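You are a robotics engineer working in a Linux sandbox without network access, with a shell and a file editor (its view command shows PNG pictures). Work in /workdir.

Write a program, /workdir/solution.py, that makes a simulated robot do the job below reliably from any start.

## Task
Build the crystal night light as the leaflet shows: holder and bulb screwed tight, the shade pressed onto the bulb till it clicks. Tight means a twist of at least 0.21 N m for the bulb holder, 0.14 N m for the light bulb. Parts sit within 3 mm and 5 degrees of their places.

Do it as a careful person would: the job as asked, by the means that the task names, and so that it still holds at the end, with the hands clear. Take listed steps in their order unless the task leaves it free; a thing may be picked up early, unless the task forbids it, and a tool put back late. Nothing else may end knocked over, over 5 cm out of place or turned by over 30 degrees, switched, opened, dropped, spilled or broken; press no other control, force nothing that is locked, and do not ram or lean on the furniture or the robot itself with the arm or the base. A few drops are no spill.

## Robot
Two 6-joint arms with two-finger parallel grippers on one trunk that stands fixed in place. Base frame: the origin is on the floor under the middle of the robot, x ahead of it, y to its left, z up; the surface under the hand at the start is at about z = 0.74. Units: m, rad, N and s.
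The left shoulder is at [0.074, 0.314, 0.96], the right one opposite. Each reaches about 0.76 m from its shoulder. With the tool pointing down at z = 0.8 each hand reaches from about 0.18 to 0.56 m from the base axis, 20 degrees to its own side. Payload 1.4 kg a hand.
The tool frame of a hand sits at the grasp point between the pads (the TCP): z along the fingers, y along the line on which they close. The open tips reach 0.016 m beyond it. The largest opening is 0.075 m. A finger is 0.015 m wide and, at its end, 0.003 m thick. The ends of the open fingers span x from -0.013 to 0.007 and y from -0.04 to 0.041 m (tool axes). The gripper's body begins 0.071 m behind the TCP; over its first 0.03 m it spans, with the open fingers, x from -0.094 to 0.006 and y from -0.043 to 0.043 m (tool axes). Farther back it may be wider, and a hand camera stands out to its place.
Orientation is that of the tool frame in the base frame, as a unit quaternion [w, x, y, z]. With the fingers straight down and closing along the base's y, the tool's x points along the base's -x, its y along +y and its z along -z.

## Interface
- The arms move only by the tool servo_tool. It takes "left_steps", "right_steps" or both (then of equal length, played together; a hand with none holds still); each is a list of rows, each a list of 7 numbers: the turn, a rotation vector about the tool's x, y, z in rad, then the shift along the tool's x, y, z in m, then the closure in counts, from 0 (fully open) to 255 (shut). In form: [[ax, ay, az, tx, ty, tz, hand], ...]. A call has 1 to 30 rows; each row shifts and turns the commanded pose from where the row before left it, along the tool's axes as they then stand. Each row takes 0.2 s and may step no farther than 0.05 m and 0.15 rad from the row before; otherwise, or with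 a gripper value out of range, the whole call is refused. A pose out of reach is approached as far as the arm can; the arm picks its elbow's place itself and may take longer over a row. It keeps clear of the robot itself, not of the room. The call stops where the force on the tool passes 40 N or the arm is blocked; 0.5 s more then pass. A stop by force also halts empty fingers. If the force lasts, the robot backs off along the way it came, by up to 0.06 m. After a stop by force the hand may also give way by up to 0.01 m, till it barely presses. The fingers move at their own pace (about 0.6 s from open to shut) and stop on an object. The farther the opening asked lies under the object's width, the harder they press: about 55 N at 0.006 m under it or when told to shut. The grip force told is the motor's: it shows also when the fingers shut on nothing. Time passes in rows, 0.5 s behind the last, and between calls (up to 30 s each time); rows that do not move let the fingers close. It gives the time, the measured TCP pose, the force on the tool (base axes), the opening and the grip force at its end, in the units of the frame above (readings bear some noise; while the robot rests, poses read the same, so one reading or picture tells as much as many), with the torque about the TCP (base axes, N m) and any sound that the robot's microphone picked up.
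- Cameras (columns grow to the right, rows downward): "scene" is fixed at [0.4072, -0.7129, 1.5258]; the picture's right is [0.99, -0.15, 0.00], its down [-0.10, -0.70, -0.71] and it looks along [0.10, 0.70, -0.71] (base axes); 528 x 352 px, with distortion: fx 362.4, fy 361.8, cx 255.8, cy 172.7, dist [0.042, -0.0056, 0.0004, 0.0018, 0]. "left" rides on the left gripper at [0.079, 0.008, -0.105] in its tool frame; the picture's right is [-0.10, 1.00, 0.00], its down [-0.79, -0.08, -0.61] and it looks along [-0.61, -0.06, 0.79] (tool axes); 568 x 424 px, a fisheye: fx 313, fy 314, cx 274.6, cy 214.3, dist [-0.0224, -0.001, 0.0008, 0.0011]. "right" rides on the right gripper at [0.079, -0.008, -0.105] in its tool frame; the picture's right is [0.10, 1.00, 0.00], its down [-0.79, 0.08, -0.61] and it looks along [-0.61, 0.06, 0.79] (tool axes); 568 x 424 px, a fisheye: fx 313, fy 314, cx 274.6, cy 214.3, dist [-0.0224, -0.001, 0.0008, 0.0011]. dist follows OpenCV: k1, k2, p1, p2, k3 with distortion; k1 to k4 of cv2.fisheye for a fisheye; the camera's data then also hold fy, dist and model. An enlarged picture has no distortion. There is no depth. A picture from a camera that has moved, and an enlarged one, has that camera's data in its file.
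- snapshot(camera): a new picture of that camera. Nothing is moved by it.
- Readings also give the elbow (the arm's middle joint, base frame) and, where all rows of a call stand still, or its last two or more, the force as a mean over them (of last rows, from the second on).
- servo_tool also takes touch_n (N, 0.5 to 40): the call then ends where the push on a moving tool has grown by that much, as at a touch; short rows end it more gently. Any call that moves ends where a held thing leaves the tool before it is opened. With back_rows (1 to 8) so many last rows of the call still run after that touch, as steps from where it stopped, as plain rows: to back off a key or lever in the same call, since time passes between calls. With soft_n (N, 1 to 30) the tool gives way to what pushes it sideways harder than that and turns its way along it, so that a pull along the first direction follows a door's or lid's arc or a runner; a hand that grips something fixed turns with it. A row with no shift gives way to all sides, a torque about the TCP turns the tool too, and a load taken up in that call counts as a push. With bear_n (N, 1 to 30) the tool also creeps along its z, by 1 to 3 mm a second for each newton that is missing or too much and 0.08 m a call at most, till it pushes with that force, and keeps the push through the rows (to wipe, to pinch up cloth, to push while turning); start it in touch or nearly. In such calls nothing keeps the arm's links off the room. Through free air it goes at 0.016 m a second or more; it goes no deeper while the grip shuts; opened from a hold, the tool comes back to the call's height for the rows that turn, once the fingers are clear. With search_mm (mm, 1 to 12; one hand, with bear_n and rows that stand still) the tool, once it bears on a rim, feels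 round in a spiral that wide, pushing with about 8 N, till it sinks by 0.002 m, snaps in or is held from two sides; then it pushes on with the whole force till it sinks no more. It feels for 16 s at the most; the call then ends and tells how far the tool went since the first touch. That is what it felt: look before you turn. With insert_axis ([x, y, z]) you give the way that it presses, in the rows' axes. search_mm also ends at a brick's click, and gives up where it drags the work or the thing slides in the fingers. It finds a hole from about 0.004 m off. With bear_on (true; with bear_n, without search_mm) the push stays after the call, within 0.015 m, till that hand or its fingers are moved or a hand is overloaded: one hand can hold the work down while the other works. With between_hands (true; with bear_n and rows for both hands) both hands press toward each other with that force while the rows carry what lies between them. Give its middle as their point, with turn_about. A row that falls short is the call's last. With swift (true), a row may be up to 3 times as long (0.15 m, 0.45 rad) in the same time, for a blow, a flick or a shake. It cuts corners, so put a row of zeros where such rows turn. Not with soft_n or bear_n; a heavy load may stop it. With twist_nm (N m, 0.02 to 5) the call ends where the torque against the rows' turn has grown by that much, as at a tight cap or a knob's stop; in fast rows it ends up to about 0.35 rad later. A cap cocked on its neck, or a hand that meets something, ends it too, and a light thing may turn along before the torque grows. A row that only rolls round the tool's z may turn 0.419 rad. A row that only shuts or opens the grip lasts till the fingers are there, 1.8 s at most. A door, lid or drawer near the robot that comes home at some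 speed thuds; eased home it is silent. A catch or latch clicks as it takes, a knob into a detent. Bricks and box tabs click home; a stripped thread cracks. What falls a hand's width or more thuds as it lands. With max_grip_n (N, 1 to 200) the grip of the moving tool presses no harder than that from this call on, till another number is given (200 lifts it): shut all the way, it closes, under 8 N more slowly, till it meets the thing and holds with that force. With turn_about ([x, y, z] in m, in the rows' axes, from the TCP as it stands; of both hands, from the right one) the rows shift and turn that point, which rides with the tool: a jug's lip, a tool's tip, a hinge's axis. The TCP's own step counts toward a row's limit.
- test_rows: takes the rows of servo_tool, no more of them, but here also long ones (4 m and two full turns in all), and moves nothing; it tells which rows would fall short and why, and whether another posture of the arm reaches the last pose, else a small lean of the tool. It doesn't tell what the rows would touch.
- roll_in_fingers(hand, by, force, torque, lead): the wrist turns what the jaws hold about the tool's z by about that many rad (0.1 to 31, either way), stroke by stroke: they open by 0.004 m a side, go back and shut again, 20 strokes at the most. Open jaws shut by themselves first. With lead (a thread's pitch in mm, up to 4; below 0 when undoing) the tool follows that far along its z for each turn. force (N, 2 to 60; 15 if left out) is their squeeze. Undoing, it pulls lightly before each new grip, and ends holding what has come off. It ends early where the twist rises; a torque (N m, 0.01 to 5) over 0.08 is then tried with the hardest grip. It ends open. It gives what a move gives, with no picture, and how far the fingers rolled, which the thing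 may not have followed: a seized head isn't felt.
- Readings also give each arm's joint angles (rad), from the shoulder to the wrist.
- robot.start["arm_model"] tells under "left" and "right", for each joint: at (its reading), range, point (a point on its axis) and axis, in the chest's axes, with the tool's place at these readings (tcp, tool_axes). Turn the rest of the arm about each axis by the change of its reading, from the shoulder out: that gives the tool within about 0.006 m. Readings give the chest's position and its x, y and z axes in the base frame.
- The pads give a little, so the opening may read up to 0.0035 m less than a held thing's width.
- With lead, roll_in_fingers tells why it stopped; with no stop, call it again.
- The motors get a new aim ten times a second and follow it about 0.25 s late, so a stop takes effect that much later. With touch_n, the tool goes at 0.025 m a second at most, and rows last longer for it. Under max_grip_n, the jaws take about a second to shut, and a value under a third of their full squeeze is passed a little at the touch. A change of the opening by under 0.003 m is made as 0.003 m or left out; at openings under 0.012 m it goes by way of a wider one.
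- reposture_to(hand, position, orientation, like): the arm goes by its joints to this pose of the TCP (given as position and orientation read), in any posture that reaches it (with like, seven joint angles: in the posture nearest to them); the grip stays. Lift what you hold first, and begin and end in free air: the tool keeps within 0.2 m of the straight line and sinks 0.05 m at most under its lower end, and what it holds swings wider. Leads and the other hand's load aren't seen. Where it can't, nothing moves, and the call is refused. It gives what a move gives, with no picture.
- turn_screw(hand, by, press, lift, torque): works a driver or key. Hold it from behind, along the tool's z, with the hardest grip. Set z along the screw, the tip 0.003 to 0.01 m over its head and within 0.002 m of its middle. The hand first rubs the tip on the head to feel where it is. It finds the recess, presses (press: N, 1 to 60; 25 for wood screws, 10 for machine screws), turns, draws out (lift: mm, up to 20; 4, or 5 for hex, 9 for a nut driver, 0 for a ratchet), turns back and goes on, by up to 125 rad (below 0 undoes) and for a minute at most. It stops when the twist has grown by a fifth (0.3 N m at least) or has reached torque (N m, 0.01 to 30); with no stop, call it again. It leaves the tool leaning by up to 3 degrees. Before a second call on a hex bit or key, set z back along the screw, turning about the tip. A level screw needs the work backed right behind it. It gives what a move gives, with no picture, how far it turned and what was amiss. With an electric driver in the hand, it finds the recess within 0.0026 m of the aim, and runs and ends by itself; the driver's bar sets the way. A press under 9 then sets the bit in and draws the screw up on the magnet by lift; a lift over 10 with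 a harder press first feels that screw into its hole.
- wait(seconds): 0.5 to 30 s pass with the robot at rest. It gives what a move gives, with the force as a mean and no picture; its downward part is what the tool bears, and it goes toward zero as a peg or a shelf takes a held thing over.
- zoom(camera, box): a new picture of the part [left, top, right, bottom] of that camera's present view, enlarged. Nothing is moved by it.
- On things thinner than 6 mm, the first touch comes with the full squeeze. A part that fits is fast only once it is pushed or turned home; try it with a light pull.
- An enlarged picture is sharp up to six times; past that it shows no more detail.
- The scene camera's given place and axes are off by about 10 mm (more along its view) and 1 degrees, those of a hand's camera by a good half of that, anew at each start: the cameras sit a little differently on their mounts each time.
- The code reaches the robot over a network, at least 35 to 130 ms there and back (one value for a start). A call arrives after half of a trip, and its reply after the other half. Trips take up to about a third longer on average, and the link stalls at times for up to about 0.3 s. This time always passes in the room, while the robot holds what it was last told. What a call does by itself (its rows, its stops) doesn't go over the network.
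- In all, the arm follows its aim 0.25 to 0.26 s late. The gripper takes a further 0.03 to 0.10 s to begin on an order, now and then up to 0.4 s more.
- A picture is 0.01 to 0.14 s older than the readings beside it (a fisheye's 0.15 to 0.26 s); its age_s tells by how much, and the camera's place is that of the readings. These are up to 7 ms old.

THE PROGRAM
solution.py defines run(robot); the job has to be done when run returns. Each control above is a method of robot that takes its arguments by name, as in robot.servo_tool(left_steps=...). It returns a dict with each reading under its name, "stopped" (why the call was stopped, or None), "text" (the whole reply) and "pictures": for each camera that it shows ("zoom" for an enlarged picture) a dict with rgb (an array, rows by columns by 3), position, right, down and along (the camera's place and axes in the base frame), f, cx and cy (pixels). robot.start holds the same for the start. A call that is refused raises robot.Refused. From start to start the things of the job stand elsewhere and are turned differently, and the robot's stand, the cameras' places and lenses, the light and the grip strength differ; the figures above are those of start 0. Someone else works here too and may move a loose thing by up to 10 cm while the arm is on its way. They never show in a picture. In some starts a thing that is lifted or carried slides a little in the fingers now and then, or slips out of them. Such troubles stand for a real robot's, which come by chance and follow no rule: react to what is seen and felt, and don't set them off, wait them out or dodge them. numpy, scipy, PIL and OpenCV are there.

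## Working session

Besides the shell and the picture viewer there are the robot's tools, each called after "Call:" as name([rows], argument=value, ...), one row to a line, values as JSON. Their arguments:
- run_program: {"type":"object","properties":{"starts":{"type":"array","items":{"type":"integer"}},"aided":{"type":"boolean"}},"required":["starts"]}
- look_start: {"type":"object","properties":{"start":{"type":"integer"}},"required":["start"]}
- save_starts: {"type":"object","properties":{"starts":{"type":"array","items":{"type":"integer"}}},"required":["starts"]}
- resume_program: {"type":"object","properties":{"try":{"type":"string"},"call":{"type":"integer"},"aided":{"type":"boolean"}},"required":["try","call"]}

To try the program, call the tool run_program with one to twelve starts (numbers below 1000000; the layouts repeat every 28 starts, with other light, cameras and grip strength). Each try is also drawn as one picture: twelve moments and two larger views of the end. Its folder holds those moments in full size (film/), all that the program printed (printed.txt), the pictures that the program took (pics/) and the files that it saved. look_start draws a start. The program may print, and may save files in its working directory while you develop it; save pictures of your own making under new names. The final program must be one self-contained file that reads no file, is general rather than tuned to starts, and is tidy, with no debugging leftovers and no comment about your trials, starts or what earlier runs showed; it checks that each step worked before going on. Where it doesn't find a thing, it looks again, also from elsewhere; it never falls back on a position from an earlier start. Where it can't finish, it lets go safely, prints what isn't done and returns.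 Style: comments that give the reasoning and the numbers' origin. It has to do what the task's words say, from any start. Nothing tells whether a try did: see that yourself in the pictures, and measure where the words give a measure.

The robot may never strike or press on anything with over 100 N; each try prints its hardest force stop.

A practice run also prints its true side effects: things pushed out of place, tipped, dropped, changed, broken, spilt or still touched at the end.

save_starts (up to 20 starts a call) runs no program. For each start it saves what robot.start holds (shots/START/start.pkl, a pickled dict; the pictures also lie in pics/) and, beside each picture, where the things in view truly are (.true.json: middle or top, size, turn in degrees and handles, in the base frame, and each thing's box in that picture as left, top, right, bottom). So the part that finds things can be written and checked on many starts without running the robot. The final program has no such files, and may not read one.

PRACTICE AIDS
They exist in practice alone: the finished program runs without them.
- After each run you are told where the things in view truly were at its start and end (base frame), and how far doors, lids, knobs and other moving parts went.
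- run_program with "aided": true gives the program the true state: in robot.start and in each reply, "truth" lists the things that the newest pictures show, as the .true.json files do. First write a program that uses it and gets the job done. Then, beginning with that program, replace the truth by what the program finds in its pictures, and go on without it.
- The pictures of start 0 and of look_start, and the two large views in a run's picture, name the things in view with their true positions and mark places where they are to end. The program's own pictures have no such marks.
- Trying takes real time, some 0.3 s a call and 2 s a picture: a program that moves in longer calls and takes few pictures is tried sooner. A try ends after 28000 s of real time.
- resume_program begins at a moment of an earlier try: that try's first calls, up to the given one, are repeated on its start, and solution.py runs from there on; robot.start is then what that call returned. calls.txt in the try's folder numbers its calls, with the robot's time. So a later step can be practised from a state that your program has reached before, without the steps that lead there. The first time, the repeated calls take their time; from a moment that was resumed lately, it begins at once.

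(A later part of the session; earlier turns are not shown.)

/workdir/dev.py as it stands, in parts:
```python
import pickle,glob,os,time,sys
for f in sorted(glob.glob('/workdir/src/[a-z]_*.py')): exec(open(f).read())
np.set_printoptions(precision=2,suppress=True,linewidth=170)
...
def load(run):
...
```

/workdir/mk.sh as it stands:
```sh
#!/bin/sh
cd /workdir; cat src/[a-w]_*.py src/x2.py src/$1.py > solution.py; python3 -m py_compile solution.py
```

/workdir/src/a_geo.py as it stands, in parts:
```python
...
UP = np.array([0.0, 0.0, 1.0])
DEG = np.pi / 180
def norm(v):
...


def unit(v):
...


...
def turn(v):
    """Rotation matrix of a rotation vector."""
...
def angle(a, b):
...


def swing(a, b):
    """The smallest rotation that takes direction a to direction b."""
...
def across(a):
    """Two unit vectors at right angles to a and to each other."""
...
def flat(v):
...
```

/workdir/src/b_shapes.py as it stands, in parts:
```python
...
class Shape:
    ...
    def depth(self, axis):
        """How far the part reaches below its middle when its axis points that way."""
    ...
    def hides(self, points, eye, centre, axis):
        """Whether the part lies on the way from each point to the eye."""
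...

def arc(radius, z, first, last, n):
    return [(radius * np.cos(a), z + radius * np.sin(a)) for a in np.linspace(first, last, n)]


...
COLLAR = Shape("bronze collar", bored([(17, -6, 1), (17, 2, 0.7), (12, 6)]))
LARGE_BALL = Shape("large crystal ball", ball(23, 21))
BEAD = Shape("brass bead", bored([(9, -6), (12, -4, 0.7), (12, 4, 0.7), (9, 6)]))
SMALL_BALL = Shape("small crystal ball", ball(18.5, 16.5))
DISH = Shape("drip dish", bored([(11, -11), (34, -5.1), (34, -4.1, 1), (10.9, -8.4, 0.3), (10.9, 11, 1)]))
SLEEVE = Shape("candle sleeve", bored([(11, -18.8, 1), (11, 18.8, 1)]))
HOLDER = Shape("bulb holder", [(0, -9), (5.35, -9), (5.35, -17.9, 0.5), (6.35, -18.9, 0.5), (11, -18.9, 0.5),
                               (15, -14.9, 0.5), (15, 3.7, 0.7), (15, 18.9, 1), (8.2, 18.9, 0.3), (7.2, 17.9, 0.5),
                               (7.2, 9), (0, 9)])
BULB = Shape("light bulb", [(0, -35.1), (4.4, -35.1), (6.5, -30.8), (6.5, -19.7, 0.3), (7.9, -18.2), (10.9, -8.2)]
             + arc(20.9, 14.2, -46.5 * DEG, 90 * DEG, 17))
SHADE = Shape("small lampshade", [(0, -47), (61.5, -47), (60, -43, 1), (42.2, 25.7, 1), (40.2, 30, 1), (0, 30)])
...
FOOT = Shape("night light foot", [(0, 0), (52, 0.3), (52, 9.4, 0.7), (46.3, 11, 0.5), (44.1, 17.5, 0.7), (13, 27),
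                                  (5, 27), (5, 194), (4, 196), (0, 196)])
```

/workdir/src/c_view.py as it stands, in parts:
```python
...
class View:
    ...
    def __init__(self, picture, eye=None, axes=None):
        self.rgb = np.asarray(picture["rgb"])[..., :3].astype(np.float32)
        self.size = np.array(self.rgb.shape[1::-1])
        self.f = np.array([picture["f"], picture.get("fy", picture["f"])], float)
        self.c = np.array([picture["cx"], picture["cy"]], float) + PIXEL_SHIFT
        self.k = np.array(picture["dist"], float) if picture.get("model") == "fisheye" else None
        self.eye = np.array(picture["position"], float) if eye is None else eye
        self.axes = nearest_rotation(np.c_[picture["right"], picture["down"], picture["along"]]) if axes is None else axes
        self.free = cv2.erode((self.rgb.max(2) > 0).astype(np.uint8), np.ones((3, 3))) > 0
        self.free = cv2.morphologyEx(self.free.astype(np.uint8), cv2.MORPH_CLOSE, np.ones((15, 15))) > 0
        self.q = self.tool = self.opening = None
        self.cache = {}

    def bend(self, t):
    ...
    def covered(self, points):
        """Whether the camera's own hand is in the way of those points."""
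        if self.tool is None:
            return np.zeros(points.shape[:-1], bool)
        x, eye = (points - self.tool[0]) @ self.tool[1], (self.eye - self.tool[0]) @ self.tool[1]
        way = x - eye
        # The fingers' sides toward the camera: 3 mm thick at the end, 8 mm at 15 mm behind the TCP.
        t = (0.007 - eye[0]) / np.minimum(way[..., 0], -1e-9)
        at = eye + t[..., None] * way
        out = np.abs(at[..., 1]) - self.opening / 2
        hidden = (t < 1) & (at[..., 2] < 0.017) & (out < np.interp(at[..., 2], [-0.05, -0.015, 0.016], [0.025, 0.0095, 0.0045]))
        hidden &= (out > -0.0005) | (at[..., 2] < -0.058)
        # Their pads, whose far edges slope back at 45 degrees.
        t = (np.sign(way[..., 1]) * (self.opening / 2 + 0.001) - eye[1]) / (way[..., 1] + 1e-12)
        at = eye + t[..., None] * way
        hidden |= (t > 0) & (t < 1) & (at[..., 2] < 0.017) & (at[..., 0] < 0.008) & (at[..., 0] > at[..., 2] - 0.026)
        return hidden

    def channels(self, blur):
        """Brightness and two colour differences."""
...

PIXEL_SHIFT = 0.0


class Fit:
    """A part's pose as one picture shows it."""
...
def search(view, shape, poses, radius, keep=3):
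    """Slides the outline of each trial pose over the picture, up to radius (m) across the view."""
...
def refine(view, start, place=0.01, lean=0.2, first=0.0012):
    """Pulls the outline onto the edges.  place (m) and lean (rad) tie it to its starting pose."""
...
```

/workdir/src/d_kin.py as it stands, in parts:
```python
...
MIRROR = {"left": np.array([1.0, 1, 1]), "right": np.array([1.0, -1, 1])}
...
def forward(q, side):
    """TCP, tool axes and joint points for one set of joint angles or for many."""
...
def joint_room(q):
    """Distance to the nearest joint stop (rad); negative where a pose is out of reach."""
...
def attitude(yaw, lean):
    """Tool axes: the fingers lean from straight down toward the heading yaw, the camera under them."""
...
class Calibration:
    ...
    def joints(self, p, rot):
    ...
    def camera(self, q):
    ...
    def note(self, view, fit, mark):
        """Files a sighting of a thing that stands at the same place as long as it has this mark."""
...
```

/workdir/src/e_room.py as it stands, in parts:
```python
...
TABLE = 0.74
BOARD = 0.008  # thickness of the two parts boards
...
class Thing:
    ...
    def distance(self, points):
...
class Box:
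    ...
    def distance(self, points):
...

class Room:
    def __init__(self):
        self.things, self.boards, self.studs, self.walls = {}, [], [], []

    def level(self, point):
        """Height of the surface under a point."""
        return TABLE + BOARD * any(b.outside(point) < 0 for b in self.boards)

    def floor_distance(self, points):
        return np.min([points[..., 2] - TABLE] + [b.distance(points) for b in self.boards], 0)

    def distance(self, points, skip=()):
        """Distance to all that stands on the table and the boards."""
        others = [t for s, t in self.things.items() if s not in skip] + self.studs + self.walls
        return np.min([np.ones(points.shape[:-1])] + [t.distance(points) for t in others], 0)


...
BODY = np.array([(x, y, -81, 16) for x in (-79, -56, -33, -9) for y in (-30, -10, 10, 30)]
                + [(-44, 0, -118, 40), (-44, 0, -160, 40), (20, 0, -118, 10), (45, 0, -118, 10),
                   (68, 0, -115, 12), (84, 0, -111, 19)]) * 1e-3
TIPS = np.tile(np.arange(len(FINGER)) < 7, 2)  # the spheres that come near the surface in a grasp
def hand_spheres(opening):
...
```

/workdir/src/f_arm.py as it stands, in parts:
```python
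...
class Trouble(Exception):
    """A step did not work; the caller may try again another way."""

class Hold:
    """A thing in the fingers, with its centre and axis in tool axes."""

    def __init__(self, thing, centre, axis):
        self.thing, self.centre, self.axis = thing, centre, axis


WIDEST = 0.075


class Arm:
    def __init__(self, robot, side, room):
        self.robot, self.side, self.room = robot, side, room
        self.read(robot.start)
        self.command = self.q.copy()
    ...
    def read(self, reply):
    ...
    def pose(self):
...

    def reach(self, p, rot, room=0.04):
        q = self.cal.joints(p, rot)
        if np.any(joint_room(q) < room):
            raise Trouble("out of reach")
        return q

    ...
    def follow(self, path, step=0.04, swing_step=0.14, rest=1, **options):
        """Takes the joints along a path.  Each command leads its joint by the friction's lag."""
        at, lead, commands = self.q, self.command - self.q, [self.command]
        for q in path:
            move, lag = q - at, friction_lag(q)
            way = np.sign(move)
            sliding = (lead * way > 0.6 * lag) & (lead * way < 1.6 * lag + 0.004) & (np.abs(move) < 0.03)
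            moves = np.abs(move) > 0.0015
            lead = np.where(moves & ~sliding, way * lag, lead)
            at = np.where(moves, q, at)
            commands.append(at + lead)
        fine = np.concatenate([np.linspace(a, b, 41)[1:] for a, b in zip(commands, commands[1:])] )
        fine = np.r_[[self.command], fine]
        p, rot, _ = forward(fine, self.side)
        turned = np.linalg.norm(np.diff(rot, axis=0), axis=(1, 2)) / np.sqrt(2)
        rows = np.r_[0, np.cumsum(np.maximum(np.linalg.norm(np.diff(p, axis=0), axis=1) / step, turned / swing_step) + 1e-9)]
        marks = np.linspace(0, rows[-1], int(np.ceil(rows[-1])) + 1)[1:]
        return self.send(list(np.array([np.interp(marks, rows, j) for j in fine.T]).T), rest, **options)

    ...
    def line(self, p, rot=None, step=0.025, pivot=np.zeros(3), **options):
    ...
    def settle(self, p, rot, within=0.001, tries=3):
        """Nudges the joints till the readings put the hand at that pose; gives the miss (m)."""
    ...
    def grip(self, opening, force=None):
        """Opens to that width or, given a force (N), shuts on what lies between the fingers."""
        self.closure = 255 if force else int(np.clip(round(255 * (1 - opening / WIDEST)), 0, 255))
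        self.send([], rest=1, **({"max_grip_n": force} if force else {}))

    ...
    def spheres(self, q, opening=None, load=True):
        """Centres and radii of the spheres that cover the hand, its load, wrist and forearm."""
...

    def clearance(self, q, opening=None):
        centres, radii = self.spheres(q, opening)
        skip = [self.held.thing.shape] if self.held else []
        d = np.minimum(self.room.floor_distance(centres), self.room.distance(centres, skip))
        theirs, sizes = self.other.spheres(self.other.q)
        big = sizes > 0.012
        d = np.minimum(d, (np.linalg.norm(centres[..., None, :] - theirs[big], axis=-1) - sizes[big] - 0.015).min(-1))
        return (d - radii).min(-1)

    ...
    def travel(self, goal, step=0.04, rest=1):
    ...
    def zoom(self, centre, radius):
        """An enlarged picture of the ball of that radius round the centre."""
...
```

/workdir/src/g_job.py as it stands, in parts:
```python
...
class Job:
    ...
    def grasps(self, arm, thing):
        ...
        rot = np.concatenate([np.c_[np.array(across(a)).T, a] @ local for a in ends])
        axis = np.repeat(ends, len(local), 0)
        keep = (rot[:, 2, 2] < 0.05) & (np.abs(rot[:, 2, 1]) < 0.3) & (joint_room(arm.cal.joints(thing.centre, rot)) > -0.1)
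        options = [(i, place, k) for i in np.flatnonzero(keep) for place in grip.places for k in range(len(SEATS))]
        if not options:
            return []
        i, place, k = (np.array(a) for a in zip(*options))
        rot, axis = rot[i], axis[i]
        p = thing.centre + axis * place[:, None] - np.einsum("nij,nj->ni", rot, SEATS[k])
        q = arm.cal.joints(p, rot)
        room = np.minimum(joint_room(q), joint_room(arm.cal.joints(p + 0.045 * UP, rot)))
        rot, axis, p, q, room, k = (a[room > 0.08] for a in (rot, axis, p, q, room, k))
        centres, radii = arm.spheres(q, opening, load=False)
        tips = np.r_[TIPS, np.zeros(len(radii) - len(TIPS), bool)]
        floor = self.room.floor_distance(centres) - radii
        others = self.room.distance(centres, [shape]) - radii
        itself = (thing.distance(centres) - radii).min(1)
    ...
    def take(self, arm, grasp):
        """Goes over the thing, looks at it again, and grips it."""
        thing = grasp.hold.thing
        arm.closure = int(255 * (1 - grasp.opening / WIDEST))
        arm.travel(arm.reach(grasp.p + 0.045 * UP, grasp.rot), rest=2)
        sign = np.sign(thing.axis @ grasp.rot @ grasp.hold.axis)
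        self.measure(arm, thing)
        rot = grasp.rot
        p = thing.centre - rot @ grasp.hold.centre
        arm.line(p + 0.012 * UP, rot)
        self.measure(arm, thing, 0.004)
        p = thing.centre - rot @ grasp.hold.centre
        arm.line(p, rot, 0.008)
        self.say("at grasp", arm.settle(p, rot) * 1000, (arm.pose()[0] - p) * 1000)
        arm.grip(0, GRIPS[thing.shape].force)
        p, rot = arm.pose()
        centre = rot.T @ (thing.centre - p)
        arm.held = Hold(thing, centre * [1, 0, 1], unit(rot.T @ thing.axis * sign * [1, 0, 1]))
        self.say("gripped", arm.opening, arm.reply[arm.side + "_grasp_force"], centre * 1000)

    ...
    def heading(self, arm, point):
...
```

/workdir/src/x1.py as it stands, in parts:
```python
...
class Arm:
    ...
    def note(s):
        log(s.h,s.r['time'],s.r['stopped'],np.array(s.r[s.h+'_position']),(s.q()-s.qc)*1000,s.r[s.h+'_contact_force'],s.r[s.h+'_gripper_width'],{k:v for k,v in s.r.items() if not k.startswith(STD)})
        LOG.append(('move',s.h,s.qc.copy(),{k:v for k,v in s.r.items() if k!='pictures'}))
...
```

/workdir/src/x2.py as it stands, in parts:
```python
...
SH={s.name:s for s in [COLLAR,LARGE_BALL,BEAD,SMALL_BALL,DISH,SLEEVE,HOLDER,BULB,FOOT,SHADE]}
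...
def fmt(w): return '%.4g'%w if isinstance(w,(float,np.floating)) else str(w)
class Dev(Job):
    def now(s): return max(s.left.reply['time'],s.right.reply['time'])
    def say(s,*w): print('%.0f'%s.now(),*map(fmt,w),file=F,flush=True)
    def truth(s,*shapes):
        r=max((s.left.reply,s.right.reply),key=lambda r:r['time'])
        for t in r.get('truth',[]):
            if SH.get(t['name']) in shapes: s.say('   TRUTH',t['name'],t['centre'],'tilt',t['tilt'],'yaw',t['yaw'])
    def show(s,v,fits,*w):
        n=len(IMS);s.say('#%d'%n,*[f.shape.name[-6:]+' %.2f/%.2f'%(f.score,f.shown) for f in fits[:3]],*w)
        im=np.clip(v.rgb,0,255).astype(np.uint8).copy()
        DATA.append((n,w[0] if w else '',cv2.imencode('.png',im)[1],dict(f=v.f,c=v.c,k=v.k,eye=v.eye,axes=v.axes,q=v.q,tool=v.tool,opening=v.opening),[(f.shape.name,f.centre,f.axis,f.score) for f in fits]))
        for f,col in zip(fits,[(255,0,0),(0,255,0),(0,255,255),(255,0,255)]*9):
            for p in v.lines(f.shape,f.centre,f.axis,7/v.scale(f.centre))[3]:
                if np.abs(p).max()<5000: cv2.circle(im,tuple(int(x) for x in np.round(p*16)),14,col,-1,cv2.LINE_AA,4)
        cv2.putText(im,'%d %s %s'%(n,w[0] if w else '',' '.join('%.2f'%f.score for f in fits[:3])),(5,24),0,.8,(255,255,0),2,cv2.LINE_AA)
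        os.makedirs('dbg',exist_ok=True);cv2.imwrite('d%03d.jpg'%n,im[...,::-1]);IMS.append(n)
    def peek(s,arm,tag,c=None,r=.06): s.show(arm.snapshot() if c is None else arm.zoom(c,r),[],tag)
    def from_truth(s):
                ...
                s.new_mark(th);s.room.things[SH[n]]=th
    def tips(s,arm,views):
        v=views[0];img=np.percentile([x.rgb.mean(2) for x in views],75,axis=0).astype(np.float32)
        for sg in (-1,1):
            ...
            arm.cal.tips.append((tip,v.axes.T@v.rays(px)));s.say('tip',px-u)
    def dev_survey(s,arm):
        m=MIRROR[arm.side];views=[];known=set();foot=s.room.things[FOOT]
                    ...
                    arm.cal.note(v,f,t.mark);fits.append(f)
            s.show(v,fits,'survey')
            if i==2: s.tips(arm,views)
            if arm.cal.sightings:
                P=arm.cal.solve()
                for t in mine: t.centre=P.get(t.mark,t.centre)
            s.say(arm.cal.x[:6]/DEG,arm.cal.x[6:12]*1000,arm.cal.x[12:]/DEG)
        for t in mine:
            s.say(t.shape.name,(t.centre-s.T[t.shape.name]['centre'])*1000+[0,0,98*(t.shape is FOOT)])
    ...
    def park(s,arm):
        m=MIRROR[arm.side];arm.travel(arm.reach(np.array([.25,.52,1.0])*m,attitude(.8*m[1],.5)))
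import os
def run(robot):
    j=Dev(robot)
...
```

Call:
run_program(starts=[5], aided=true)

```text
start 5: the program ran to its end; ended at 49 s after 702 calls; force stops 0; side effects: none; picture: runs/013_start5/film.png
truly, at the start (base frame, m): night light foot middle [0.426, 0.094, 0.838], turned 46.0 degrees; bronze collar middle [0.524, 0.394, 0.754], turned -17.0 degrees; large crystal ball middle [0.447, 0.344, 0.769], turned -70.0 degrees; brass bead middle [0.293, 0.43, 0.754], turned -107.0 degrees; small crystal ball middle [0.48, 0.259, 0.764], turned 177.0 degrees; drip dish middle [0.26, 0.224, 0.755], turned 35.0 degrees; candle sleeve middle [0.384, 0.426, 0.767], turned 55.0 degrees; bulb holder middle [0.319, -0.328, 0.763], turned 21.0 degrees; light bulb middle [0.273, -0.223, 0.764], turned -134.0 degrees; small lampshade middle [0.414, -0.114, 0.795], turned -111.0 degrees; crystal ball board middle [0.4, 0.344, 0.749], turned -88.0 degrees; lampshade board middle [0.375, -0.213, 0.751], turned -83.0 degrees; folded blue t-shirt middle [0.415, -0.66, 0.771], turned -89.0 degrees; folded blue t-shirt middle [0.425, -0.656, 0.75], turned -91.0 degrees
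truly, at the end (base frame, m): night light foot middle [0.426, 0.094, 0.838], turned 46.0 degrees; bronze collar middle [0.524, 0.394, 0.754], turned -17.0 degrees; large crystal ball middle [0.447, 0.344, 0.769], turned -70.0 degrees; brass bead middle [0.293, 0.43, 0.754], turned -107.0 degrees; small crystal ball middle [0.48, 0.259, 0.764], turned 177.0 degrees; drip dish middle [0.26, 0.224, 0.755], turned 35.0 degrees; candle sleeve middle [0.384, 0.426, 0.767], turned 55.0 degrees; bulb holder middle [0.319, -0.328, 0.763], turned 21.0 degrees; light bulb middle [0.273, -0.223, 0.764], turned -134.0 degrees; small lampshade middle [0.414, -0.114, 0.795], turned -111.0 degrees; crystal ball board middle [0.4, 0.344, 0.749], turned -88.0 degrees; folded blue t-shirt middle [0.415, -0.66, 0.771], turned -89.0 degrees; folded blue t-shirt middle [0.425, -0.656, 0.75], turned -91.0 degrees; lampshade board middle [0.375, -0.213, 0.751], turned -83.0 degrees
```

```bash
cd /workdir && cut -c1-500 runs/013_start5/log.txt; python3 - <<'E'
import pickle,re,collections
c,o=pickle.load(open('/workdir/runs/013_start5/probe.pkl','rb'))
C=collections.Counter(re.sub(r'-?[\d.]+','#',t)[:260] for q,t in o)
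for k,v in C.most_common(8): print(v,k)
E
```

```text
4 {'stopped': None, 'text': 'every row is in reach', 'every row is in reach': '', 'truth': [{'name': 'night light foot', 'centre': [0.426, 0.094, 0.838], 'size': [0.104, 0.104, 0.196], 'yaw': 46.0, 'tilt': 0, 'foot_top_z': [0.74, 0.936]}, {'name': 'bronze collar', 'centre': [0.524, 0.394, 0.754], 'size': [0.034, 0.034, 0.012], 'yaw': -17.0, 'tilt': 0, 'foot_top_z': [0.748, 0.76]}, {'name': 'large crystal ball', 'centre': [0.447, 0.344, 0.769], 'size': [0.046, 0.046, 0.042], 'yaw': -70.0, 'tilt':
4 {'stopped': None, 'text': 'every row is in reach', 'every row is in reach': '', 'truth': [{'name': 'night light foot', 'centre': [0.426, 0.094, 0.838], 'size': [0.104, 0.104, 0.196], 'yaw': 46.0, 'tilt': 0, 'foot_top_z': [0.74, 0.936]}, {'name': 'bronze collar', 'centre': [0.524, 0.394, 0.754], 'size': [0.034, 0.034, 0.012], 'yaw': -17.0, 'tilt': 0, 'foot_top_z': [0.748, 0.76]}, {'name': 'large crystal ball', 'centre': [0.447, 0.344, 0.769], 'size': [0.046, 0.046, 0.042], 'yaw': -70.0, 'tilt':
4 {'stopped': None, 'text': "left hand would fall short: row 8 (row 8: the arm would meet the robot's body; short by 0.027 m and 0.087 rad; no clear posture reaches the last pose from here)", 'left hand would fall short': "row 8 (row 8: the arm would meet the robot's body; short by 0.027 m and 0.087 rad; no clear posture reaches the last pose from here)", 'truth': [{'name': 'night light foot', 'centre': [0.426, 0.094, 0.838], 'size': [0.104, 0.104, 0.196], 'yaw': 46.0, 'tilt': 0, 'foot_top_z': [
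523 every row is in reach
59 left hand would fall short: row # (row #: the arm would meet the robot's body; short by # m and # rad; no clear posture reaches the last pose from here; it does with the tool turned by [#, #, #] rad about the base axes)
42 left hand would fall short: row #, # (row #: the arm would meet the robot's body; short by # m and # rad; no clear posture reaches the last pose from here)
39 left hand would fall short: row # (row #: the arm would meet the robot's body; short by # m and # rad; no clear posture reaches the last pose from here)
23 left hand would fall short: row #, # (row #: the arm would meet the robot's body; short by # m and # rad; no clear posture reaches the last pose from here; it does with the tool turned by [#, #, #] rad about the base axes)
9 left hand would fall short: row #, #, # (row #: the arm would meet the robot's body; short by # m and # rad; no clear posture reaches the last pose from here)
2 left hand would fall short: row # (row #: the arm would meet the robot's body; short by # m and # rad; another posture of the arm reaches the last pose)
1 left hand would fall short: row #, #, #, # (row #: the arm would meet the robot's body; short by # m and # rad; no clear posture reaches the last pose from here)
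```

```bash
cd /workdir && cat > t13.py <<'E'
exec(open('dev.py').read())
from scipy.optimize import differential_evolution
c,o=pickle.load(open('runs/013_start5/probe.pkl','rb'))
q=np.array([a for a,t in o]);bad=np.array(['short' in t for a,t in o])
p,rot,J=forward(q,'left');H=hand_spheres(.075)
C=p[:,None]+np.einsum('nij,kj->nki',rot,H[:,:3]);C=np.concatenate([C,J[:,3:5]],1);R=np.r_[H[:,3],.04,.04]
def dist(x):
    # column under the shoulder, beam between the shoulders, trunk
    a=np.hypot(np.maximum(np.hypot(C[...,0]-x[0],C[...,1]-.3)-x[1],0),np.maximum(np.abs(C[...,2]-x[2])-x[3],0))
    b=Box([0,0,x[4]],[x[5],x[6],x[7]]).distance(C);t=Box([0,0,.7],[x[8],x[9],x[10]]).distance(C)
    return (np.minimum(np.minimum(a,b),t)-R).min(1)
def cost(x):
    d=dist(x);return np.where(bad,np.maximum(d+.002,0),np.maximum(.002-d,0)).__pow__(.7).sum()
r=differential_evolution(cost,[(0,.12),(.02,.15),(.8,1.1),(0,.2),(.7,.95),(.05,.25),(.2,.55),(.01,.15),(0,.25),(0,.25),(0,.6)],maxiter=90,popsize=8,seed=1,polish=False)
d=dist(r.x);print(r.x*1000,r.fun,bad.sum(),'missed',np.sort(d[bad&(d>0)])*1000,'false',np.sort(d[~bad&(d<0)])*1000)
for i in np.flatnonzero(bad&(d>.01)): print(q[i],p[i],C[i,-3],o[i][1][30:130])
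E
timeout 550 python3 t13.py
```

```text
[ 16.8   89.78 933.54  40.35 821.91 165.85 428.92  21.72  39.22 175.44 369.29] 0.28493058576546015 177 missed [0.62 0.85 2.57 2.79 3.91 7.67] false [-4.39 -4.32 -1.3  -0.3 ]
```

```bash
cd /workdir && rm src/g_job.py && python3 - <<'E'
p='src/e_room.py';s=open(p).read()
s=s.replace('''class Room:
    def __init__(self):
        self.things, self.boards, self.studs, self.walls = {}, [], [], []
''','''class Room:
    def __init__(self):
        self.things, self.boards, self.studs = {}, [], []
        # The robot's own beam, trunk and shoulders, as far out as test_rows keeps the hand from them.
        self.walls = [Box([0, 0, 0.822], [0.171, 0.435, 0.027]), Box([0, 0, 0.7], [0.045, 0.18, 0.37]),
                      Box([0.02, 0.3, 0.93], [0.085, 0.08, 0.045]), Box([0.02, -0.3, 0.93], [0.085, 0.08, 0.045])]
''')
open(p,'w').write(s)

p='src/c_view.py';s=open(p).read()
s=s.replace(" + PIXEL_SHIFT","").replace("PIXEL_SHIFT = 0.0\n\n\n","")
s=s.replace("        self.q = self.tool = self.opening = None\n","        self.q = self.tool = self.opening = None\n        self.screens = []  # other things, which may stand in the way\n")
s=s.replace('''        return hidden

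    def channels''','''        for other in self.screens:
            hidden |= other.shape.hides(points.reshape(-1, 3), self.eye, other.centre, other.axis).reshape(hidden.shape)
        return hidden

    def channels''')
open(p,'w').write(s)

p='src/b_shapes.py';s=open(p).read()
s=s.replace('''def arc(radius''','''class Fingertip:
    """The outline of a finger's end as the hand's camera sees it, from the pad's near corner (mm)."""
    name, radius, reach = "fingertip", 0.02, 0.03
    CORNER = np.array([0.0056, 0, 0.016])
    LINE = np.array([(-19, 0, 0.35), (-7.3, 0, 13.5), (-4.7, 0, 16.1), (5.6, 0, 16), (6.2, 1, 15.6), (6.2, 1.9, 16.15),
                     (6.2, 2.76, 15.44), (6.2, 7.45, -11.1), (6.2, 9.8, -16.9)]) * 1e-3 - CORNER

    def __init__(self, rot, sign):
        self.line = self.LINE * [1, sign, 1] @ rot.T

    def outline(self, centre, axis, eye, step):
        counts = [int(norm(b - a) / step * 2) + 1 for a, b in zip(self.line, self.line[1:])]
        points = [np.linspace(a, b, 2 * n + 1)[1::2] for a, b, n in zip(self.line, self.line[1:], counts)]
        return centre + np.concatenate(points), np.repeat(unit(np.diff(self.line, axis=0)), counts, 0), np.ones(sum(counts))


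def arc(radius''')
s=s.replace('''(5, 27), (5, 194), (4, 196), (0, 196)])
''','''(5, 27), (5, 194), (4, 196), (0, 196)])
# The rod's upper end, from its tip: 12 mm of thread, then the plain shaft.
ROD = Shape("rod", [(0, -60), (5, -60), (5, -11.9, 0.7), (4.9, -11.4), (4.9, -2.5), (3.95, 0, 1), (0, 0)])
STACK = [COLLAR, LARGE_BALL, BEAD, SMALL_BALL, DISH, SLEEVE]  # in the leaflet's order
DOME, ROD_TOP = 0.027, 0.196  # heights over the table
''')
open(p,'w').write(s)
E
cat > src/g_eyes.py <<'E'
# ----------------------------------------------------------------------------------------------
# Close looks: at the fingertips, at a thing whose place is about known, at what the hand holds
# ----------------------------------------------------------------------------------------------
class Eyes:
    def __init__(self, robot):
        self.robot, self.room = robot, Room()
        self.left, self.right = Arm(robot, "left", self.room), Arm(robot, "right", self.room)
        self.left.other, self.right.other = self.right, self.left
        self.marks = 0

    def say(self, *words):
        pass

    def show(self, view, fits, *words):
        pass

    def new_mark(self, thing):
        """Gives a thing a new name for the calibration, with the height that it must stand at."""
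        self.marks += 1
        if thing.shape is FOOT:
            thing.mark = (self.marks, TABLE, 0.0005)
        elif abs(thing.axis[2]) > np.cos(4 * DEG):
            thing.mark = (self.marks, self.room.level(thing.centre) + thing.shape.depth(UP), 0.001)
        else:
            thing.mark = (self.marks, TABLE + BOARD / 2 + thing.shape.depth(thing.axis), 0.005)

    def find_fingertips(self, arm):
        """Tells the calibration in which directions the camera sees the ends of its own fingers."""
        found = []
        for sign in (-1, 1):
            corner = Fingertip.CORNER + [0, sign * arm.opening / 2, 0]
            p, rot = arm.pose()
            view = arm.zoom(p + rot @ (corner - [0.005, 0, 0.008]), 0.032)
            (p, rot), view.tool = view.tool, None
            fit = self.match(view, Fingertip(rot, sign), p + rot @ corner, [UP], 0.022, 1e-4)
            self.show(view, [fit], "tip", rot.T @ (fit.centre - p - rot @ corner) * 1000)
            if fit.score < 0.8:
                return
            found.append((corner, unit(fit.centre - view.eye) @ view.axes))
        arm.cal.tips += found

    def screen(self, arm, view, point, size, skip):
        """Notes in the view which things may hide some of the ball of that size round the point."""
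        things = dict(self.room.things)
        if arm.held:
            p, rot = view.tool
            things[arm.held.thing.shape] = Thing(arm.held.thing.shape, p + rot @ arm.held.centre, rot @ arm.held.axis)
        sight = np.linspace(view.eye, point, 30)
        view.screens = [t for s, t in things.items() if s is not skip and t.distance(sight).min() < size]

    def match(self, view, shape, centre, axes, doubt, lean=0.15):
        """The best fit of a part that lies within doubt (m) of centre with one of those axes."""
        d = centre - view.eye
        steps = int(doubt / norm(d) / 0.05 + 0.5)
        poses = [(centre + d * 0.05 * k, a) for k in sorted(range(-steps, steps + 1), key=abs) for a in axes]
        fits = [refine(view, f, max(doubt / 2, 0.002), lean) for f in search(view, shape, poses, doubt)]
        return max(fits, key=lambda f: f.score * min(1, f.shown / 0.6), default=Fit(shape, centre, axes[0]))

    def measure(self, arm, thing, doubt=0.008, least=0.5):
        """Looks closely at a thing that stands about where it is believed to, and takes the new pose."""
        shape = thing.shape
        size = shape.radius if shape is FOOT else shape.reach
        view = arm.zoom(thing.centre, 1.1 * size + doubt)
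        self.screen(arm, view, thing.centre, size, shape)
        fit = self.match(view, shape, thing.centre, [thing.axis], doubt, 0.03 if shape is FOOT else 0.15)
        self.show(view, [fit], "measure", (fit.centre - thing.centre) * 1000, angle(fit.axis, thing.axis) / DEG)
        if fit.score < least or fit.shown < 0.35:
            raise Lost(shape)
        if thing.mark:
            arm.cal.note(view, fit, thing.mark)
        thing.centre = fit.centre
        if shape is not FOOT:
            thing.axis = fit.axis
        return fit

    def find_rod(self, arm, tip, doubt):
        """The place of the rod's tip."""
        view = arm.zoom(tip - 0.014 * UP, 0.022 + doubt)
        self.screen(arm, view, tip, 0.04, FOOT)
        fit = self.match(view, ROD, tip, [UP], doubt, 0.02)
        self.show(view, [fit], "rod", (fit.centre - tip) * 1000, fit.axis)
        if fit.score < 0.65:
            raise Lost(FOOT)
        return fit.centre

    def check_hold(self, arm, doubt=0.005):
        """Measures how the part sits in the fingers; gives how far it has shifted there."""
        hold, (p, rot) = arm.held, arm.pose()
        shape = hold.thing.shape
        if abs(arm.opening - GRIPS[shape].width + 0.001) > 0.0035:
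            raise Lost(shape)
        view = arm.zoom(p + rot @ hold.centre, 1.1 * shape.reach + doubt)
        p, rot = view.tool
        axes = [rot @ turn([0, a, 0]) @ hold.axis for a in (0, -0.15, 0.15)]
        fit = self.match(view, shape, p + rot @ hold.centre, axes, doubt)
        centre, axis = rot.T @ (fit.centre - p), rot.T @ fit.axis
        self.show(view, [fit], "hold", (centre - hold.centre) * 1000, angle(axis, hold.axis) / DEG, centre * 1000, lean_of(axis) / DEG, axis[1] / DEG)
        if fit.score < 0.4:
            raise Trouble("the %s is not seen in the fingers" % shape.name)
        shift, hold.centre, hold.axis = norm(centre - hold.centre), centre, axis
        return shift


E
cat > src/h_hands.py <<'E'
# ----------------------------------------------------------------------------------------------
# Taking things and putting them down
# ----------------------------------------------------------------------------------------------
class Grip:
    """How a part is taken: where on its axis (m), how wide it is there, how hard (N), and at
    which leans of the fingers against its axis (degrees) it can go on the lamp."""

    def __init__(self, place, width, force, leans, either_end=False):
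        self.place, self.width, self.force, self.either_end = place, width, force, either_end
        self.leans = np.array(leans) * DEG


GRIPS = {
    COLLAR: Grip(0.0, 0.034, 14, (20, 70)),
    LARGE_BALL: Grip(0.0, 0.046, 14, (20, 80), True),
    BEAD: Grip(0.001, 0.024, 12, (20, 80), True),
    SMALL_BALL: Grip(0.0, 0.037, 12, (20, 90), True),
    DISH: Grip(0.004, 0.022, 14, (20, 60)),
    SLEEVE: Grip(0.004, 0.022, 12, (20, 110), True),
    HOLDER: Grip(0.003, 0.030, 15, (25, 100)),
    BULB: Grip(0.0142, 0.0418, 12, (25, 100)),
    SHADE: Grip(0.040, 0.011, 30, (40, 70)),
    FOOT: Grip(0.06, 0.010, 50, (20, 90)),
}
# Where on the pads (x, z) the part may sit, from the safest place to the corner of the fingers.
SEATS = np.array([(-2, 0, 4), (-1, 0, 8), (0, 0, 10), (0.8, 0, 11.5), (1.4, 0, 12.5), (2, 0, 13.4)]) * 1e-3


class Grasp:
    def __init__(self, p, rot, opening, hold, cost):
        self.p, self.rot, self.opening, self.hold, self.cost = p, rot, opening, hold, cost


def lean_of(axis):
    """Angle between a part's axis (tool axes) and the fingers, positive away from the camera."""
    return np.arctan2(-axis[..., 0], -axis[..., 2])


def upright(hold, centre, yaw):
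    """Tool pose with that heading that holds the part upright at centre."""
    rot = attitude(yaw, lean_of(hold.axis))
    rot = swing(rot @ hold.axis, UP) @ rot
    return centre - rot @ hold.centre, rot


class Hands(Eyes):
    def grasps(self, arm, thing, leans):
        """The ways to take a thing at such leans that are in reach and clear of the rest, cheapest first."""
        shape, grip = thing.shape, GRIPS[thing.shape]
        opening = min(WIDEST, grip.width + 0.014)
        ends = [thing.axis, -thing.axis] if grip.either_end else [thing.axis]
        yaws = np.array([turn(UP * a) for a in np.arange(0, 360, 10) * DEG])
        local = (yaws[:, None] @ np.array([attitude(0, a) for a in np.arange(*leans, 5 * DEG)])).reshape(-1, 3, 3)
        rot = np.concatenate([np.c_[np.array(across(a)).T, a] @ local for a in ends])
        axis = np.repeat(ends, len(local), 0)
        keep = (rot[:, 2, 2] < 0.05) & (np.abs(rot[:, 2, 1]) < 0.3) & (joint_room(arm.cal.joints(thing.centre, rot)) > -0.1)
        i, k = np.repeat(np.flatnonzero(keep), len(SEATS)), np.tile(np.arange(len(SEATS)), keep.sum())
        rot, axis = rot[i], axis[i]
        p = thing.centre + axis * grip.place - np.einsum("nij,nj->ni", rot, SEATS[k])
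        q = arm.cal.joints(p, rot)
        room = np.minimum(joint_room(q), joint_room(arm.cal.joints(p + 0.045 * UP, rot)))
        rot, axis, p, q, room, k = (a[room > 0.08] for a in (rot, axis, p, q, room, k))
        if not len(q):
            return []
        centres, radii = arm.spheres(q, opening, load=False)
        tips = np.r_[TIPS, np.zeros(len(radii) - len(TIPS), bool)]
        floor = self.room.floor_distance(centres) - radii
        others = self.room.distance(centres, [shape]) - radii
        itself = (thing.distance(centres) - radii).min(1)
        low, near, far = floor[:, tips].min(1), others[:, tips].min(1), np.minimum(floor, others)[:, ~tips].min(1)
        ok = (low > 0.0008) & (near > 0.001) & (far > 0.004) & (itself > 0.001)
        cost = (0.25 * k + np.clip(0.0025 - low, 0, 1) * 300 + np.clip(0.006 - near, 0, 1) * 400
                + np.clip(0.02 - far, 0, 1) * 100 + np.clip(0.4 - room, 0, 1) * 4 + 4 * np.abs(rot[:, 2, 1])
                + 0.3 * np.abs(q[:, 5]))
        return [Grasp(p[n], rot[n], opening, Hold(thing, rot[n].T @ (thing.centre - p[n]), rot[n].T @ axis[n]), cost[n])
                for n in np.argsort(cost) if ok[n]]

    def take(self, arm, grasp):
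        """Goes over the thing, looks at it on the way down, grips it and lifts it."""
        thing, rot = grasp.hold.thing, grasp.rot
        arm.closure = closure_for(grasp.opening)
        arm.travel(arm.reach(grasp.p + 0.045 * UP, rot), rest=2)
        sign = np.sign(thing.axis @ rot @ grasp.hold.axis)
        for height, doubt in ((0.014, 0.01), (0.003, 0.004), (0, 0.003)):
            self.measure(arm, thing, doubt)
            p = thing.centre - rot @ grasp.hold.centre + height * UP
            arm.line(p, rot, 0.012)
        self.say("at grasp", arm.settle(p, rot) * 1000, (arm.pose()[0] - p) * 1000)
        arm.grip(0, GRIPS[thing.shape].force)
        p, rot = arm.pose()
        centre = rot.T @ (thing.centre - p)
        arm.held, thing.mark = Hold(thing, centre * [1, 0, 1], unit(rot.T @ thing.axis * sign * [1, 0, 1])), None
        self.say("gripped", arm.opening, arm.reply[arm.side + "_grasp_force"], centre * 1000, grasp.hold.centre * 1000)
        arm.line(p + 0.04 * UP, rot, rest=2)
        self.check_hold(arm)

    def let_go(self, arm):
        hold, (p, rot) = arm.held, arm.pose()
        hold.thing.centre, hold.thing.axis = p + rot @ hold.centre, rot @ hold.axis
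        arm.grip(min(WIDEST, GRIPS[hold.thing.shape].width + 0.014))
        arm.held = None


E
cat > src/i_build.py <<'E'
# ----------------------------------------------------------------------------------------------
# Building the lamp
# ----------------------------------------------------------------------------------------------
def seat_height(shape):
    """Height of a part's middle over the table in the finished lamp."""
    return DOME + sum(s.top - s.bottom for s in STACK[:STACK.index(shape)]) - shape.bottom


def pivoted(hold, by):
    return Hold(hold.thing, hold.centre, turn([0, by, 0]) @ hold.axis)


def pivot_needed(hold, depth):
    """How far the hand has to lean over so that a rod that deep through the part misses the gripper."""
    for by in np.arange(0, 60, 1) * DEG:
        rod = hold.centre + np.linspace(0, depth, 30)[:, None] * pivoted(hold, by).axis
        if np.min(np.linalg.norm(rod[:, None] - BODY[:, :3], axis=2) - BODY[:, 3]) > 0.015:
            return by
    return by


class Builder(Hands):
    def way_down(self, arm, hold):
        """The heading at which a part goes down the rod best, and how far over its seat it must be let go."""
        shape, foot = hold.thing.shape, self.room.things[FOOT].centre
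        seat = seat_height(shape)
        late = pivoted(hold, pivot_needed(hold, ROD_TOP - seat))
        gaps, best = np.array([0.002, 0.012, 0.022, 0.035]), (np.inf, 0, 0)
        before, arm.held = arm.held, Hold(hold.thing, np.zeros(3), UP)
        for yaw in arm.heading(foot) + np.arange(-70, 71, 10) * DEG:
            top = arm.cal.joints(*upright(hold, foot + (ROD_TOP + 0.025 - shape.bottom) * UP, yaw))
            p, rot = upright(late, foot + seat * UP, yaw)
            q = arm.cal.joints(p + gaps[:, None] * UP, np.array([rot] * len(gaps)))
            room = min(joint_room(top), joint_room(q).min())
            if room > 0.06:
                clear = arm.clearance(q, GRIPS[shape].width + 0.014, [FOOT] + STACK[:STACK.index(shape)], load=False)
                cost = np.where(clear > 0.005, gaps * 60 + np.clip(0.02 - clear, 0, 1) * 50, np.inf)
                cost += np.clip(0.35 - room, 0, 1) * 4 + 0.5 * abs(yaw - arm.heading(foot))
                best = min(best, (cost.min(), yaw, gaps[cost.argmin()]))
        arm.held = before
        return best

    def thread(self, arm):
        """Slips the part in the hand over the rod and guides it down to its seat."""
        hold, foot = arm.held, self.room.things[FOOT]
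        shape = hold.thing.shape
        cost, yaw, gap = self.way_down(arm, hold)
        self.say("way", cost, (yaw - arm.heading(foot.centre)) / DEG, gap)
        tip = foot.centre + ROD_TOP * UP

        def over(height):
            return upright(hold, tip + (height - shape.bottom) * UP, yaw)

        arm.travel(arm.reach(*over(0.025)), rest=2)
        self.check_hold(arm)
        tip = self.find_rod(arm, tip, 0.01)
        arm.line(*over(0.012), 0.012)
        self.check_hold(arm, 0.003)
        tip = self.find_rod(arm, tip, 0.003)
        for height in (0.003, -0.001, -0.005):
            arm.line(*over(height), 0.005)
            self.say("  step", height, (arm.pose()[0] - over(height)[0]) * 1000, arm.settle(*over(height), 0.0008) * 1000, (arm.pose()[0] - over(height)[0]) * 1000)
        self.truth(shape, FOOT)
        seat = seat_height(shape) + gap - ROD_TOP + shape.bottom
        by = pivot_needed(hold, ROD_TOP - seat_height(shape))
        for height in (-0.015, max(seat, shape.bottom - 0.05)):
            arm.line(*over(height), 0.008)
            self.say("  down", height, (arm.pose()[0] - over(height)[0]) * 1000, arm.reply[arm.side + "_contact_force"])
        self.check_hold(arm, 0.003)
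        if by:
            arm.grip(0, 6)
            hold.axis = pivoted(hold, by).axis
            arm.line(*over(height), 0.02, hold.centre, swing_step=0.05)
            self.say("  pivot", by / DEG, (arm.pose()[0] - over(height)[0]) * 1000, arm.opening)
            self.check_hold(arm)
            self.truth(shape, FOOT)
        arm.line(*over(seat), 0.012)
        self.say("  seat", (arm.pose()[0] - over(seat)[0]) * 1000, arm.reply[arm.side + "_contact_force"], arm.opening)
        self.let_go(arm)
        hold.thing.centre, hold.thing.axis = tip + (seat_height(shape) - ROD_TOP) * UP, UP
        p, rot = arm.pose()
        arm.line(p - (shape.radius + 0.022) * unit(flat(rot[:, 2])) + 0.012 * UP, rot, rest=2)
        self.measure(arm, hold.thing)
        self.truth(shape, FOOT)


E
python3 - <<'E'
p='/workdir/src/f_arm.py';s=open(p).read()
s=s.replace('''class Hold:''','''class Lost(Trouble):
    """A thing is not where it was believed to be."""

    def __init__(self, shape):
        super().__init__("the %s is not where it was" % shape.name)
        self.shape = shape


class Hold:''')
s=s.replace('''WIDEST = 0.075

''','''WIDEST = 0.075


def closure_for(opening):
    return int(np.clip(round(255 * (1 - opening / WIDEST)), 0, 255))

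''')
s=s.replace("255 if force else int(np.clip(round(255 * (1 - opening / WIDEST)), 0, 255))","255 if force else closure_for(opening)")
s=s.replace('''    def reach(self''','''    def heading(self, point):
        """The direction from the arm's first joint to a point."""
        return float(np.arctan2(point[1] - 0.3 * MIRROR[self.side][1], point[0] - 0.06))

    def reach(self''')
s=s.replace('''    def clearance(self, q, opening=None):
        centres, radii = self.spheres(q, opening)
        skip = [self.held.thing.shape] if self.held else []
''','''    def clearance(self, q, opening=None, skip=(), load=True):
        centres, radii = self.spheres(q, opening, load)
        skip = list(skip) + ([self.held.thing.shape] if self.held else [])
''')
s=s.replace("zip(commands, commands[1:])] )","zip(commands, commands[1:])])")
open(p,'w').write(s)
p='/workdir/src/x2.py';s=open(p).read()
s=s.replace("class Dev(Job)","class Dev(Builder)")
a=s.index("    def tips(s");b=s.index("    def dev_survey")
s=s[:a]+s[b:]
s=s.replace("            if i==2: s.tips(arm,views)\n","            if not arm.cal.tips: s.find_fingertips(arm)\n")
s=s.replace("            s.say(arm.cal.x[:6]/DEG,arm.cal.x[6:12]*1000,arm.cal.x[12:]/DEG)\n","        s.say(arm.cal.x[:6]/DEG,arm.cal.x[6:12]*1000,arm.cal.x[12:]/DEG)\n")
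s=s.replace("s.show(v,fits,'survey')","s.show(v,fits,'survey',quiet=True)").replace("def show(s,v,fits,*w):\n        n=len(IMS);s.say(","def show(s,v,fits,*w,quiet=False):\n        n=len(IMS);quiet or s.say(")
s=s.replace("os.makedirs('dbg',exist_ok=True);","")
s=s.replace("""        for t in r.get('truth',[]):
            if SH.get(t['name']) in shapes: s.say('   TRUTH',t['name'],t['centre'],'tilt',t['tilt'],'yaw',t['yaw'])""","""        s.say('   TRUTH',*['%s %s t%d y%d;'%(t['name'][-6:],t['centre'],t['tilt'],t['yaw']) for t in r.get('truth',[]) if SH.get(t['name']) in shapes])""")
s=s.replace("import os\n","")
open(p,'w').write(s)
p='/workdir/dev.py';s=open(p).read()
open(p,'w').write(s.replace("[a-z]_*.py","[a-w]_*.py"))
E
cat > src/e6.py <<'E'
def experiment(j):
    j.from_truth();L=j.left;j.park(j.right);j.dev_survey(L)
    for shape in STACK:
        t=j.room.things[shape];G=j.grasps(L,t,GRIPS[shape].leans)
        W={}
        for g in G:
            k=round(lean_of(g.hold.axis)/DEG)
            if k not in W: W[k]=j.way_down(L,g.hold)[0]
            g.cost+=W[k]+abs(k-45)*DEG
        g=min(G,key=lambda g:g.cost);j.say('=== grasp',shape.name,len(G),g.cost,lean_of(g.hold.axis)/DEG,g.hold.centre*1000)
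        j.take(L,g);j.thread(L)
    j.park(L)
    pickle.dump((j.room,[(a.cal,a.command,a.closure) for a in (j.left,j.right)]),open('state.pkl','wb'))
E
./mk.sh e6
```

```text
(no output)
```

Call:
run_program(starts=[5], aided=true)

```text
start 5: the program ran to its end; ended at 43 s after 36 calls; force stops 0; side effects: lamp cup is still touched; picture: runs/014_start5/film.png
truly, at the start (base frame, m): night light foot middle [0.426, 0.094, 0.838], turned 46.0 degrees; bronze collar middle [0.524, 0.394, 0.754], turned -17.0 degrees; large crystal ball middle [0.447, 0.344, 0.769], turned -70.0 degrees; brass bead middle [0.293, 0.43, 0.754], turned -107.0 degrees; small crystal ball middle [0.48, 0.259, 0.764], turned 177.0 degrees; drip dish middle [0.26, 0.224, 0.755], turned 35.0 degrees; candle sleeve middle [0.384, 0.426, 0.767], turned 55.0 degrees; bulb holder middle [0.319, -0.328, 0.763], turned 21.0 degrees; light bulb middle [0.273, -0.223, 0.764], turned -134.0 degrees; small lampshade middle [0.414, -0.114, 0.795], turned -111.0 degrees; crystal ball board middle [0.4, 0.344, 0.749], turned -88.0 degrees; lampshade board middle [0.375, -0.213, 0.751], turned -83.0 degrees; folded blue t-shirt middle [0.415, -0.66, 0.771], turned -89.0 degrees; folded blue t-shirt middle [0.425, -0.656, 0.75], turned -91.0 degrees
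truly, at the end (base frame, m): night light foot middle [0.33, 0.071, 0.838], turned 44.0 degrees; bronze collar middle [0.423, 0.096, 0.963], turned -66.0 degrees; large crystal ball middle [0.447, 0.344, 0.769], turned -70.0 degrees; brass bead middle [0.293, 0.43, 0.754], turned -107.0 degrees; small crystal ball middle [0.48, 0.259, 0.764], turned 177.0 degrees; drip dish middle [0.26, 0.224, 0.755], turned 35.0 degrees; candle sleeve middle [0.384, 0.426, 0.767], turned 55.0 degrees; bulb holder middle [0.319, -0.328, 0.763], turned 21.0 degrees; light bulb middle [0.273, -0.223, 0.764], turned -134.0 degrees; small lampshade middle [0.414, -0.114, 0.795], turned -111.0 degrees; folded blue t-shirt middle [0.415, -0.66, 0.771], turned -89.0 degrees; folded blue t-shirt middle [0.425, -0.656, 0.75], turned -91.0 degrees; crystal ball board middle [0.4, 0.344, 0.749], turned -88.0 degrees; night light leaflet middle [0.71, 0.003, 0.873], turned -87.0 degrees; lampshade board middle [0.375, -0.213, 0.751], turned -83.0 degrees
```

```bash
cd /workdir && cat runs/014_start5/log.txt | cut -c1-170; python3 - <<'E'
from PIL import Image
i=Image.open('/workdir/runs/014_start5/film.png');print(i.size)
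E
```

```text
4 #0 p dish 0.92/1.00 tilt
4 #2 gertip 0.95/1.00 tip [ 3.2   3.58 -1.9 ]
4 #3 gertip 0.87/1.00 tip [ 5.26  2.47 -7.01]
23 [-0.   -0.31  0.94  3.05  2.9   2.83] [ 0.01  0.01  1.13 -0.07 -2.43  1.59] [ 0.7  -0.79 -0.19]
23 night light foot [ 2.6   2.04 -0.25]
23 bronze collar [-3.54  3.66 -0.6 ]
23 large crystal ball [-2.37  2.66  0.14]
23 brass bead [-5.6   0.49  0.5 ]
23 small crystal ball [-1.11  2.72  0.63]
23 drip dish [-1.5  -2.5   0.91]
23 candle sleeve [-3.46  1.37  0.65]
23 === grasp bronze collar 244 1.614 40 [ 2.   0.  13.4]
28 #10 collar 0.95/1.00 measure [ 2.14 -3.17  0.6 ] 0.4593
29 #11 collar 0.96/1.00 measure [ 0.49  0.15 -0.11] 0.1619
31 #12 collar 0.96/0.74 measure [-1.12 -0.06 -0.14] 0.2099
35 at grasp 3.09 [-2.32  0.34 -2.02]
37 gripped 0.0329 14 [-0.98 -1.46 13.16] [ 2.   0.  13.4]
38 #13 collar 0.92/0.94 hold [ 1.44  0.09 -0.02] 0.2859 [ 0.46  0.09 13.14] 39.39 0.1316
38 way 0.12 0 0.002
43 #14 collar 0.90/0.94 hold [ 0.02  0.   -0.06] 0.03988 [ 0.48  0.1  13.08] 39.38 0.0923
43 #15 rod 0.20/1.00 rod [ 5.85 -5.07 -0.84] [-0.01  0.    1.  ]
Traceback (most recent call last):
  File "solution.py", line 1190, in run
    try: experiment(j)
         ~~~~~~~~~~^^^
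  File "solution.py", line 1203, in experiment
    j.take(L,g);j.thread(L)
                ~~~~~~~~^^^
  File "solution.py", line 1097, in thread
    tip = self.find_rod(arm, tip, 0.01)
  File "solution.py", line 918, in find_rod
    raise Lost(FOOT)
<run_path>.Lost: the night light foot is not where it was

(1280, 1000)
```

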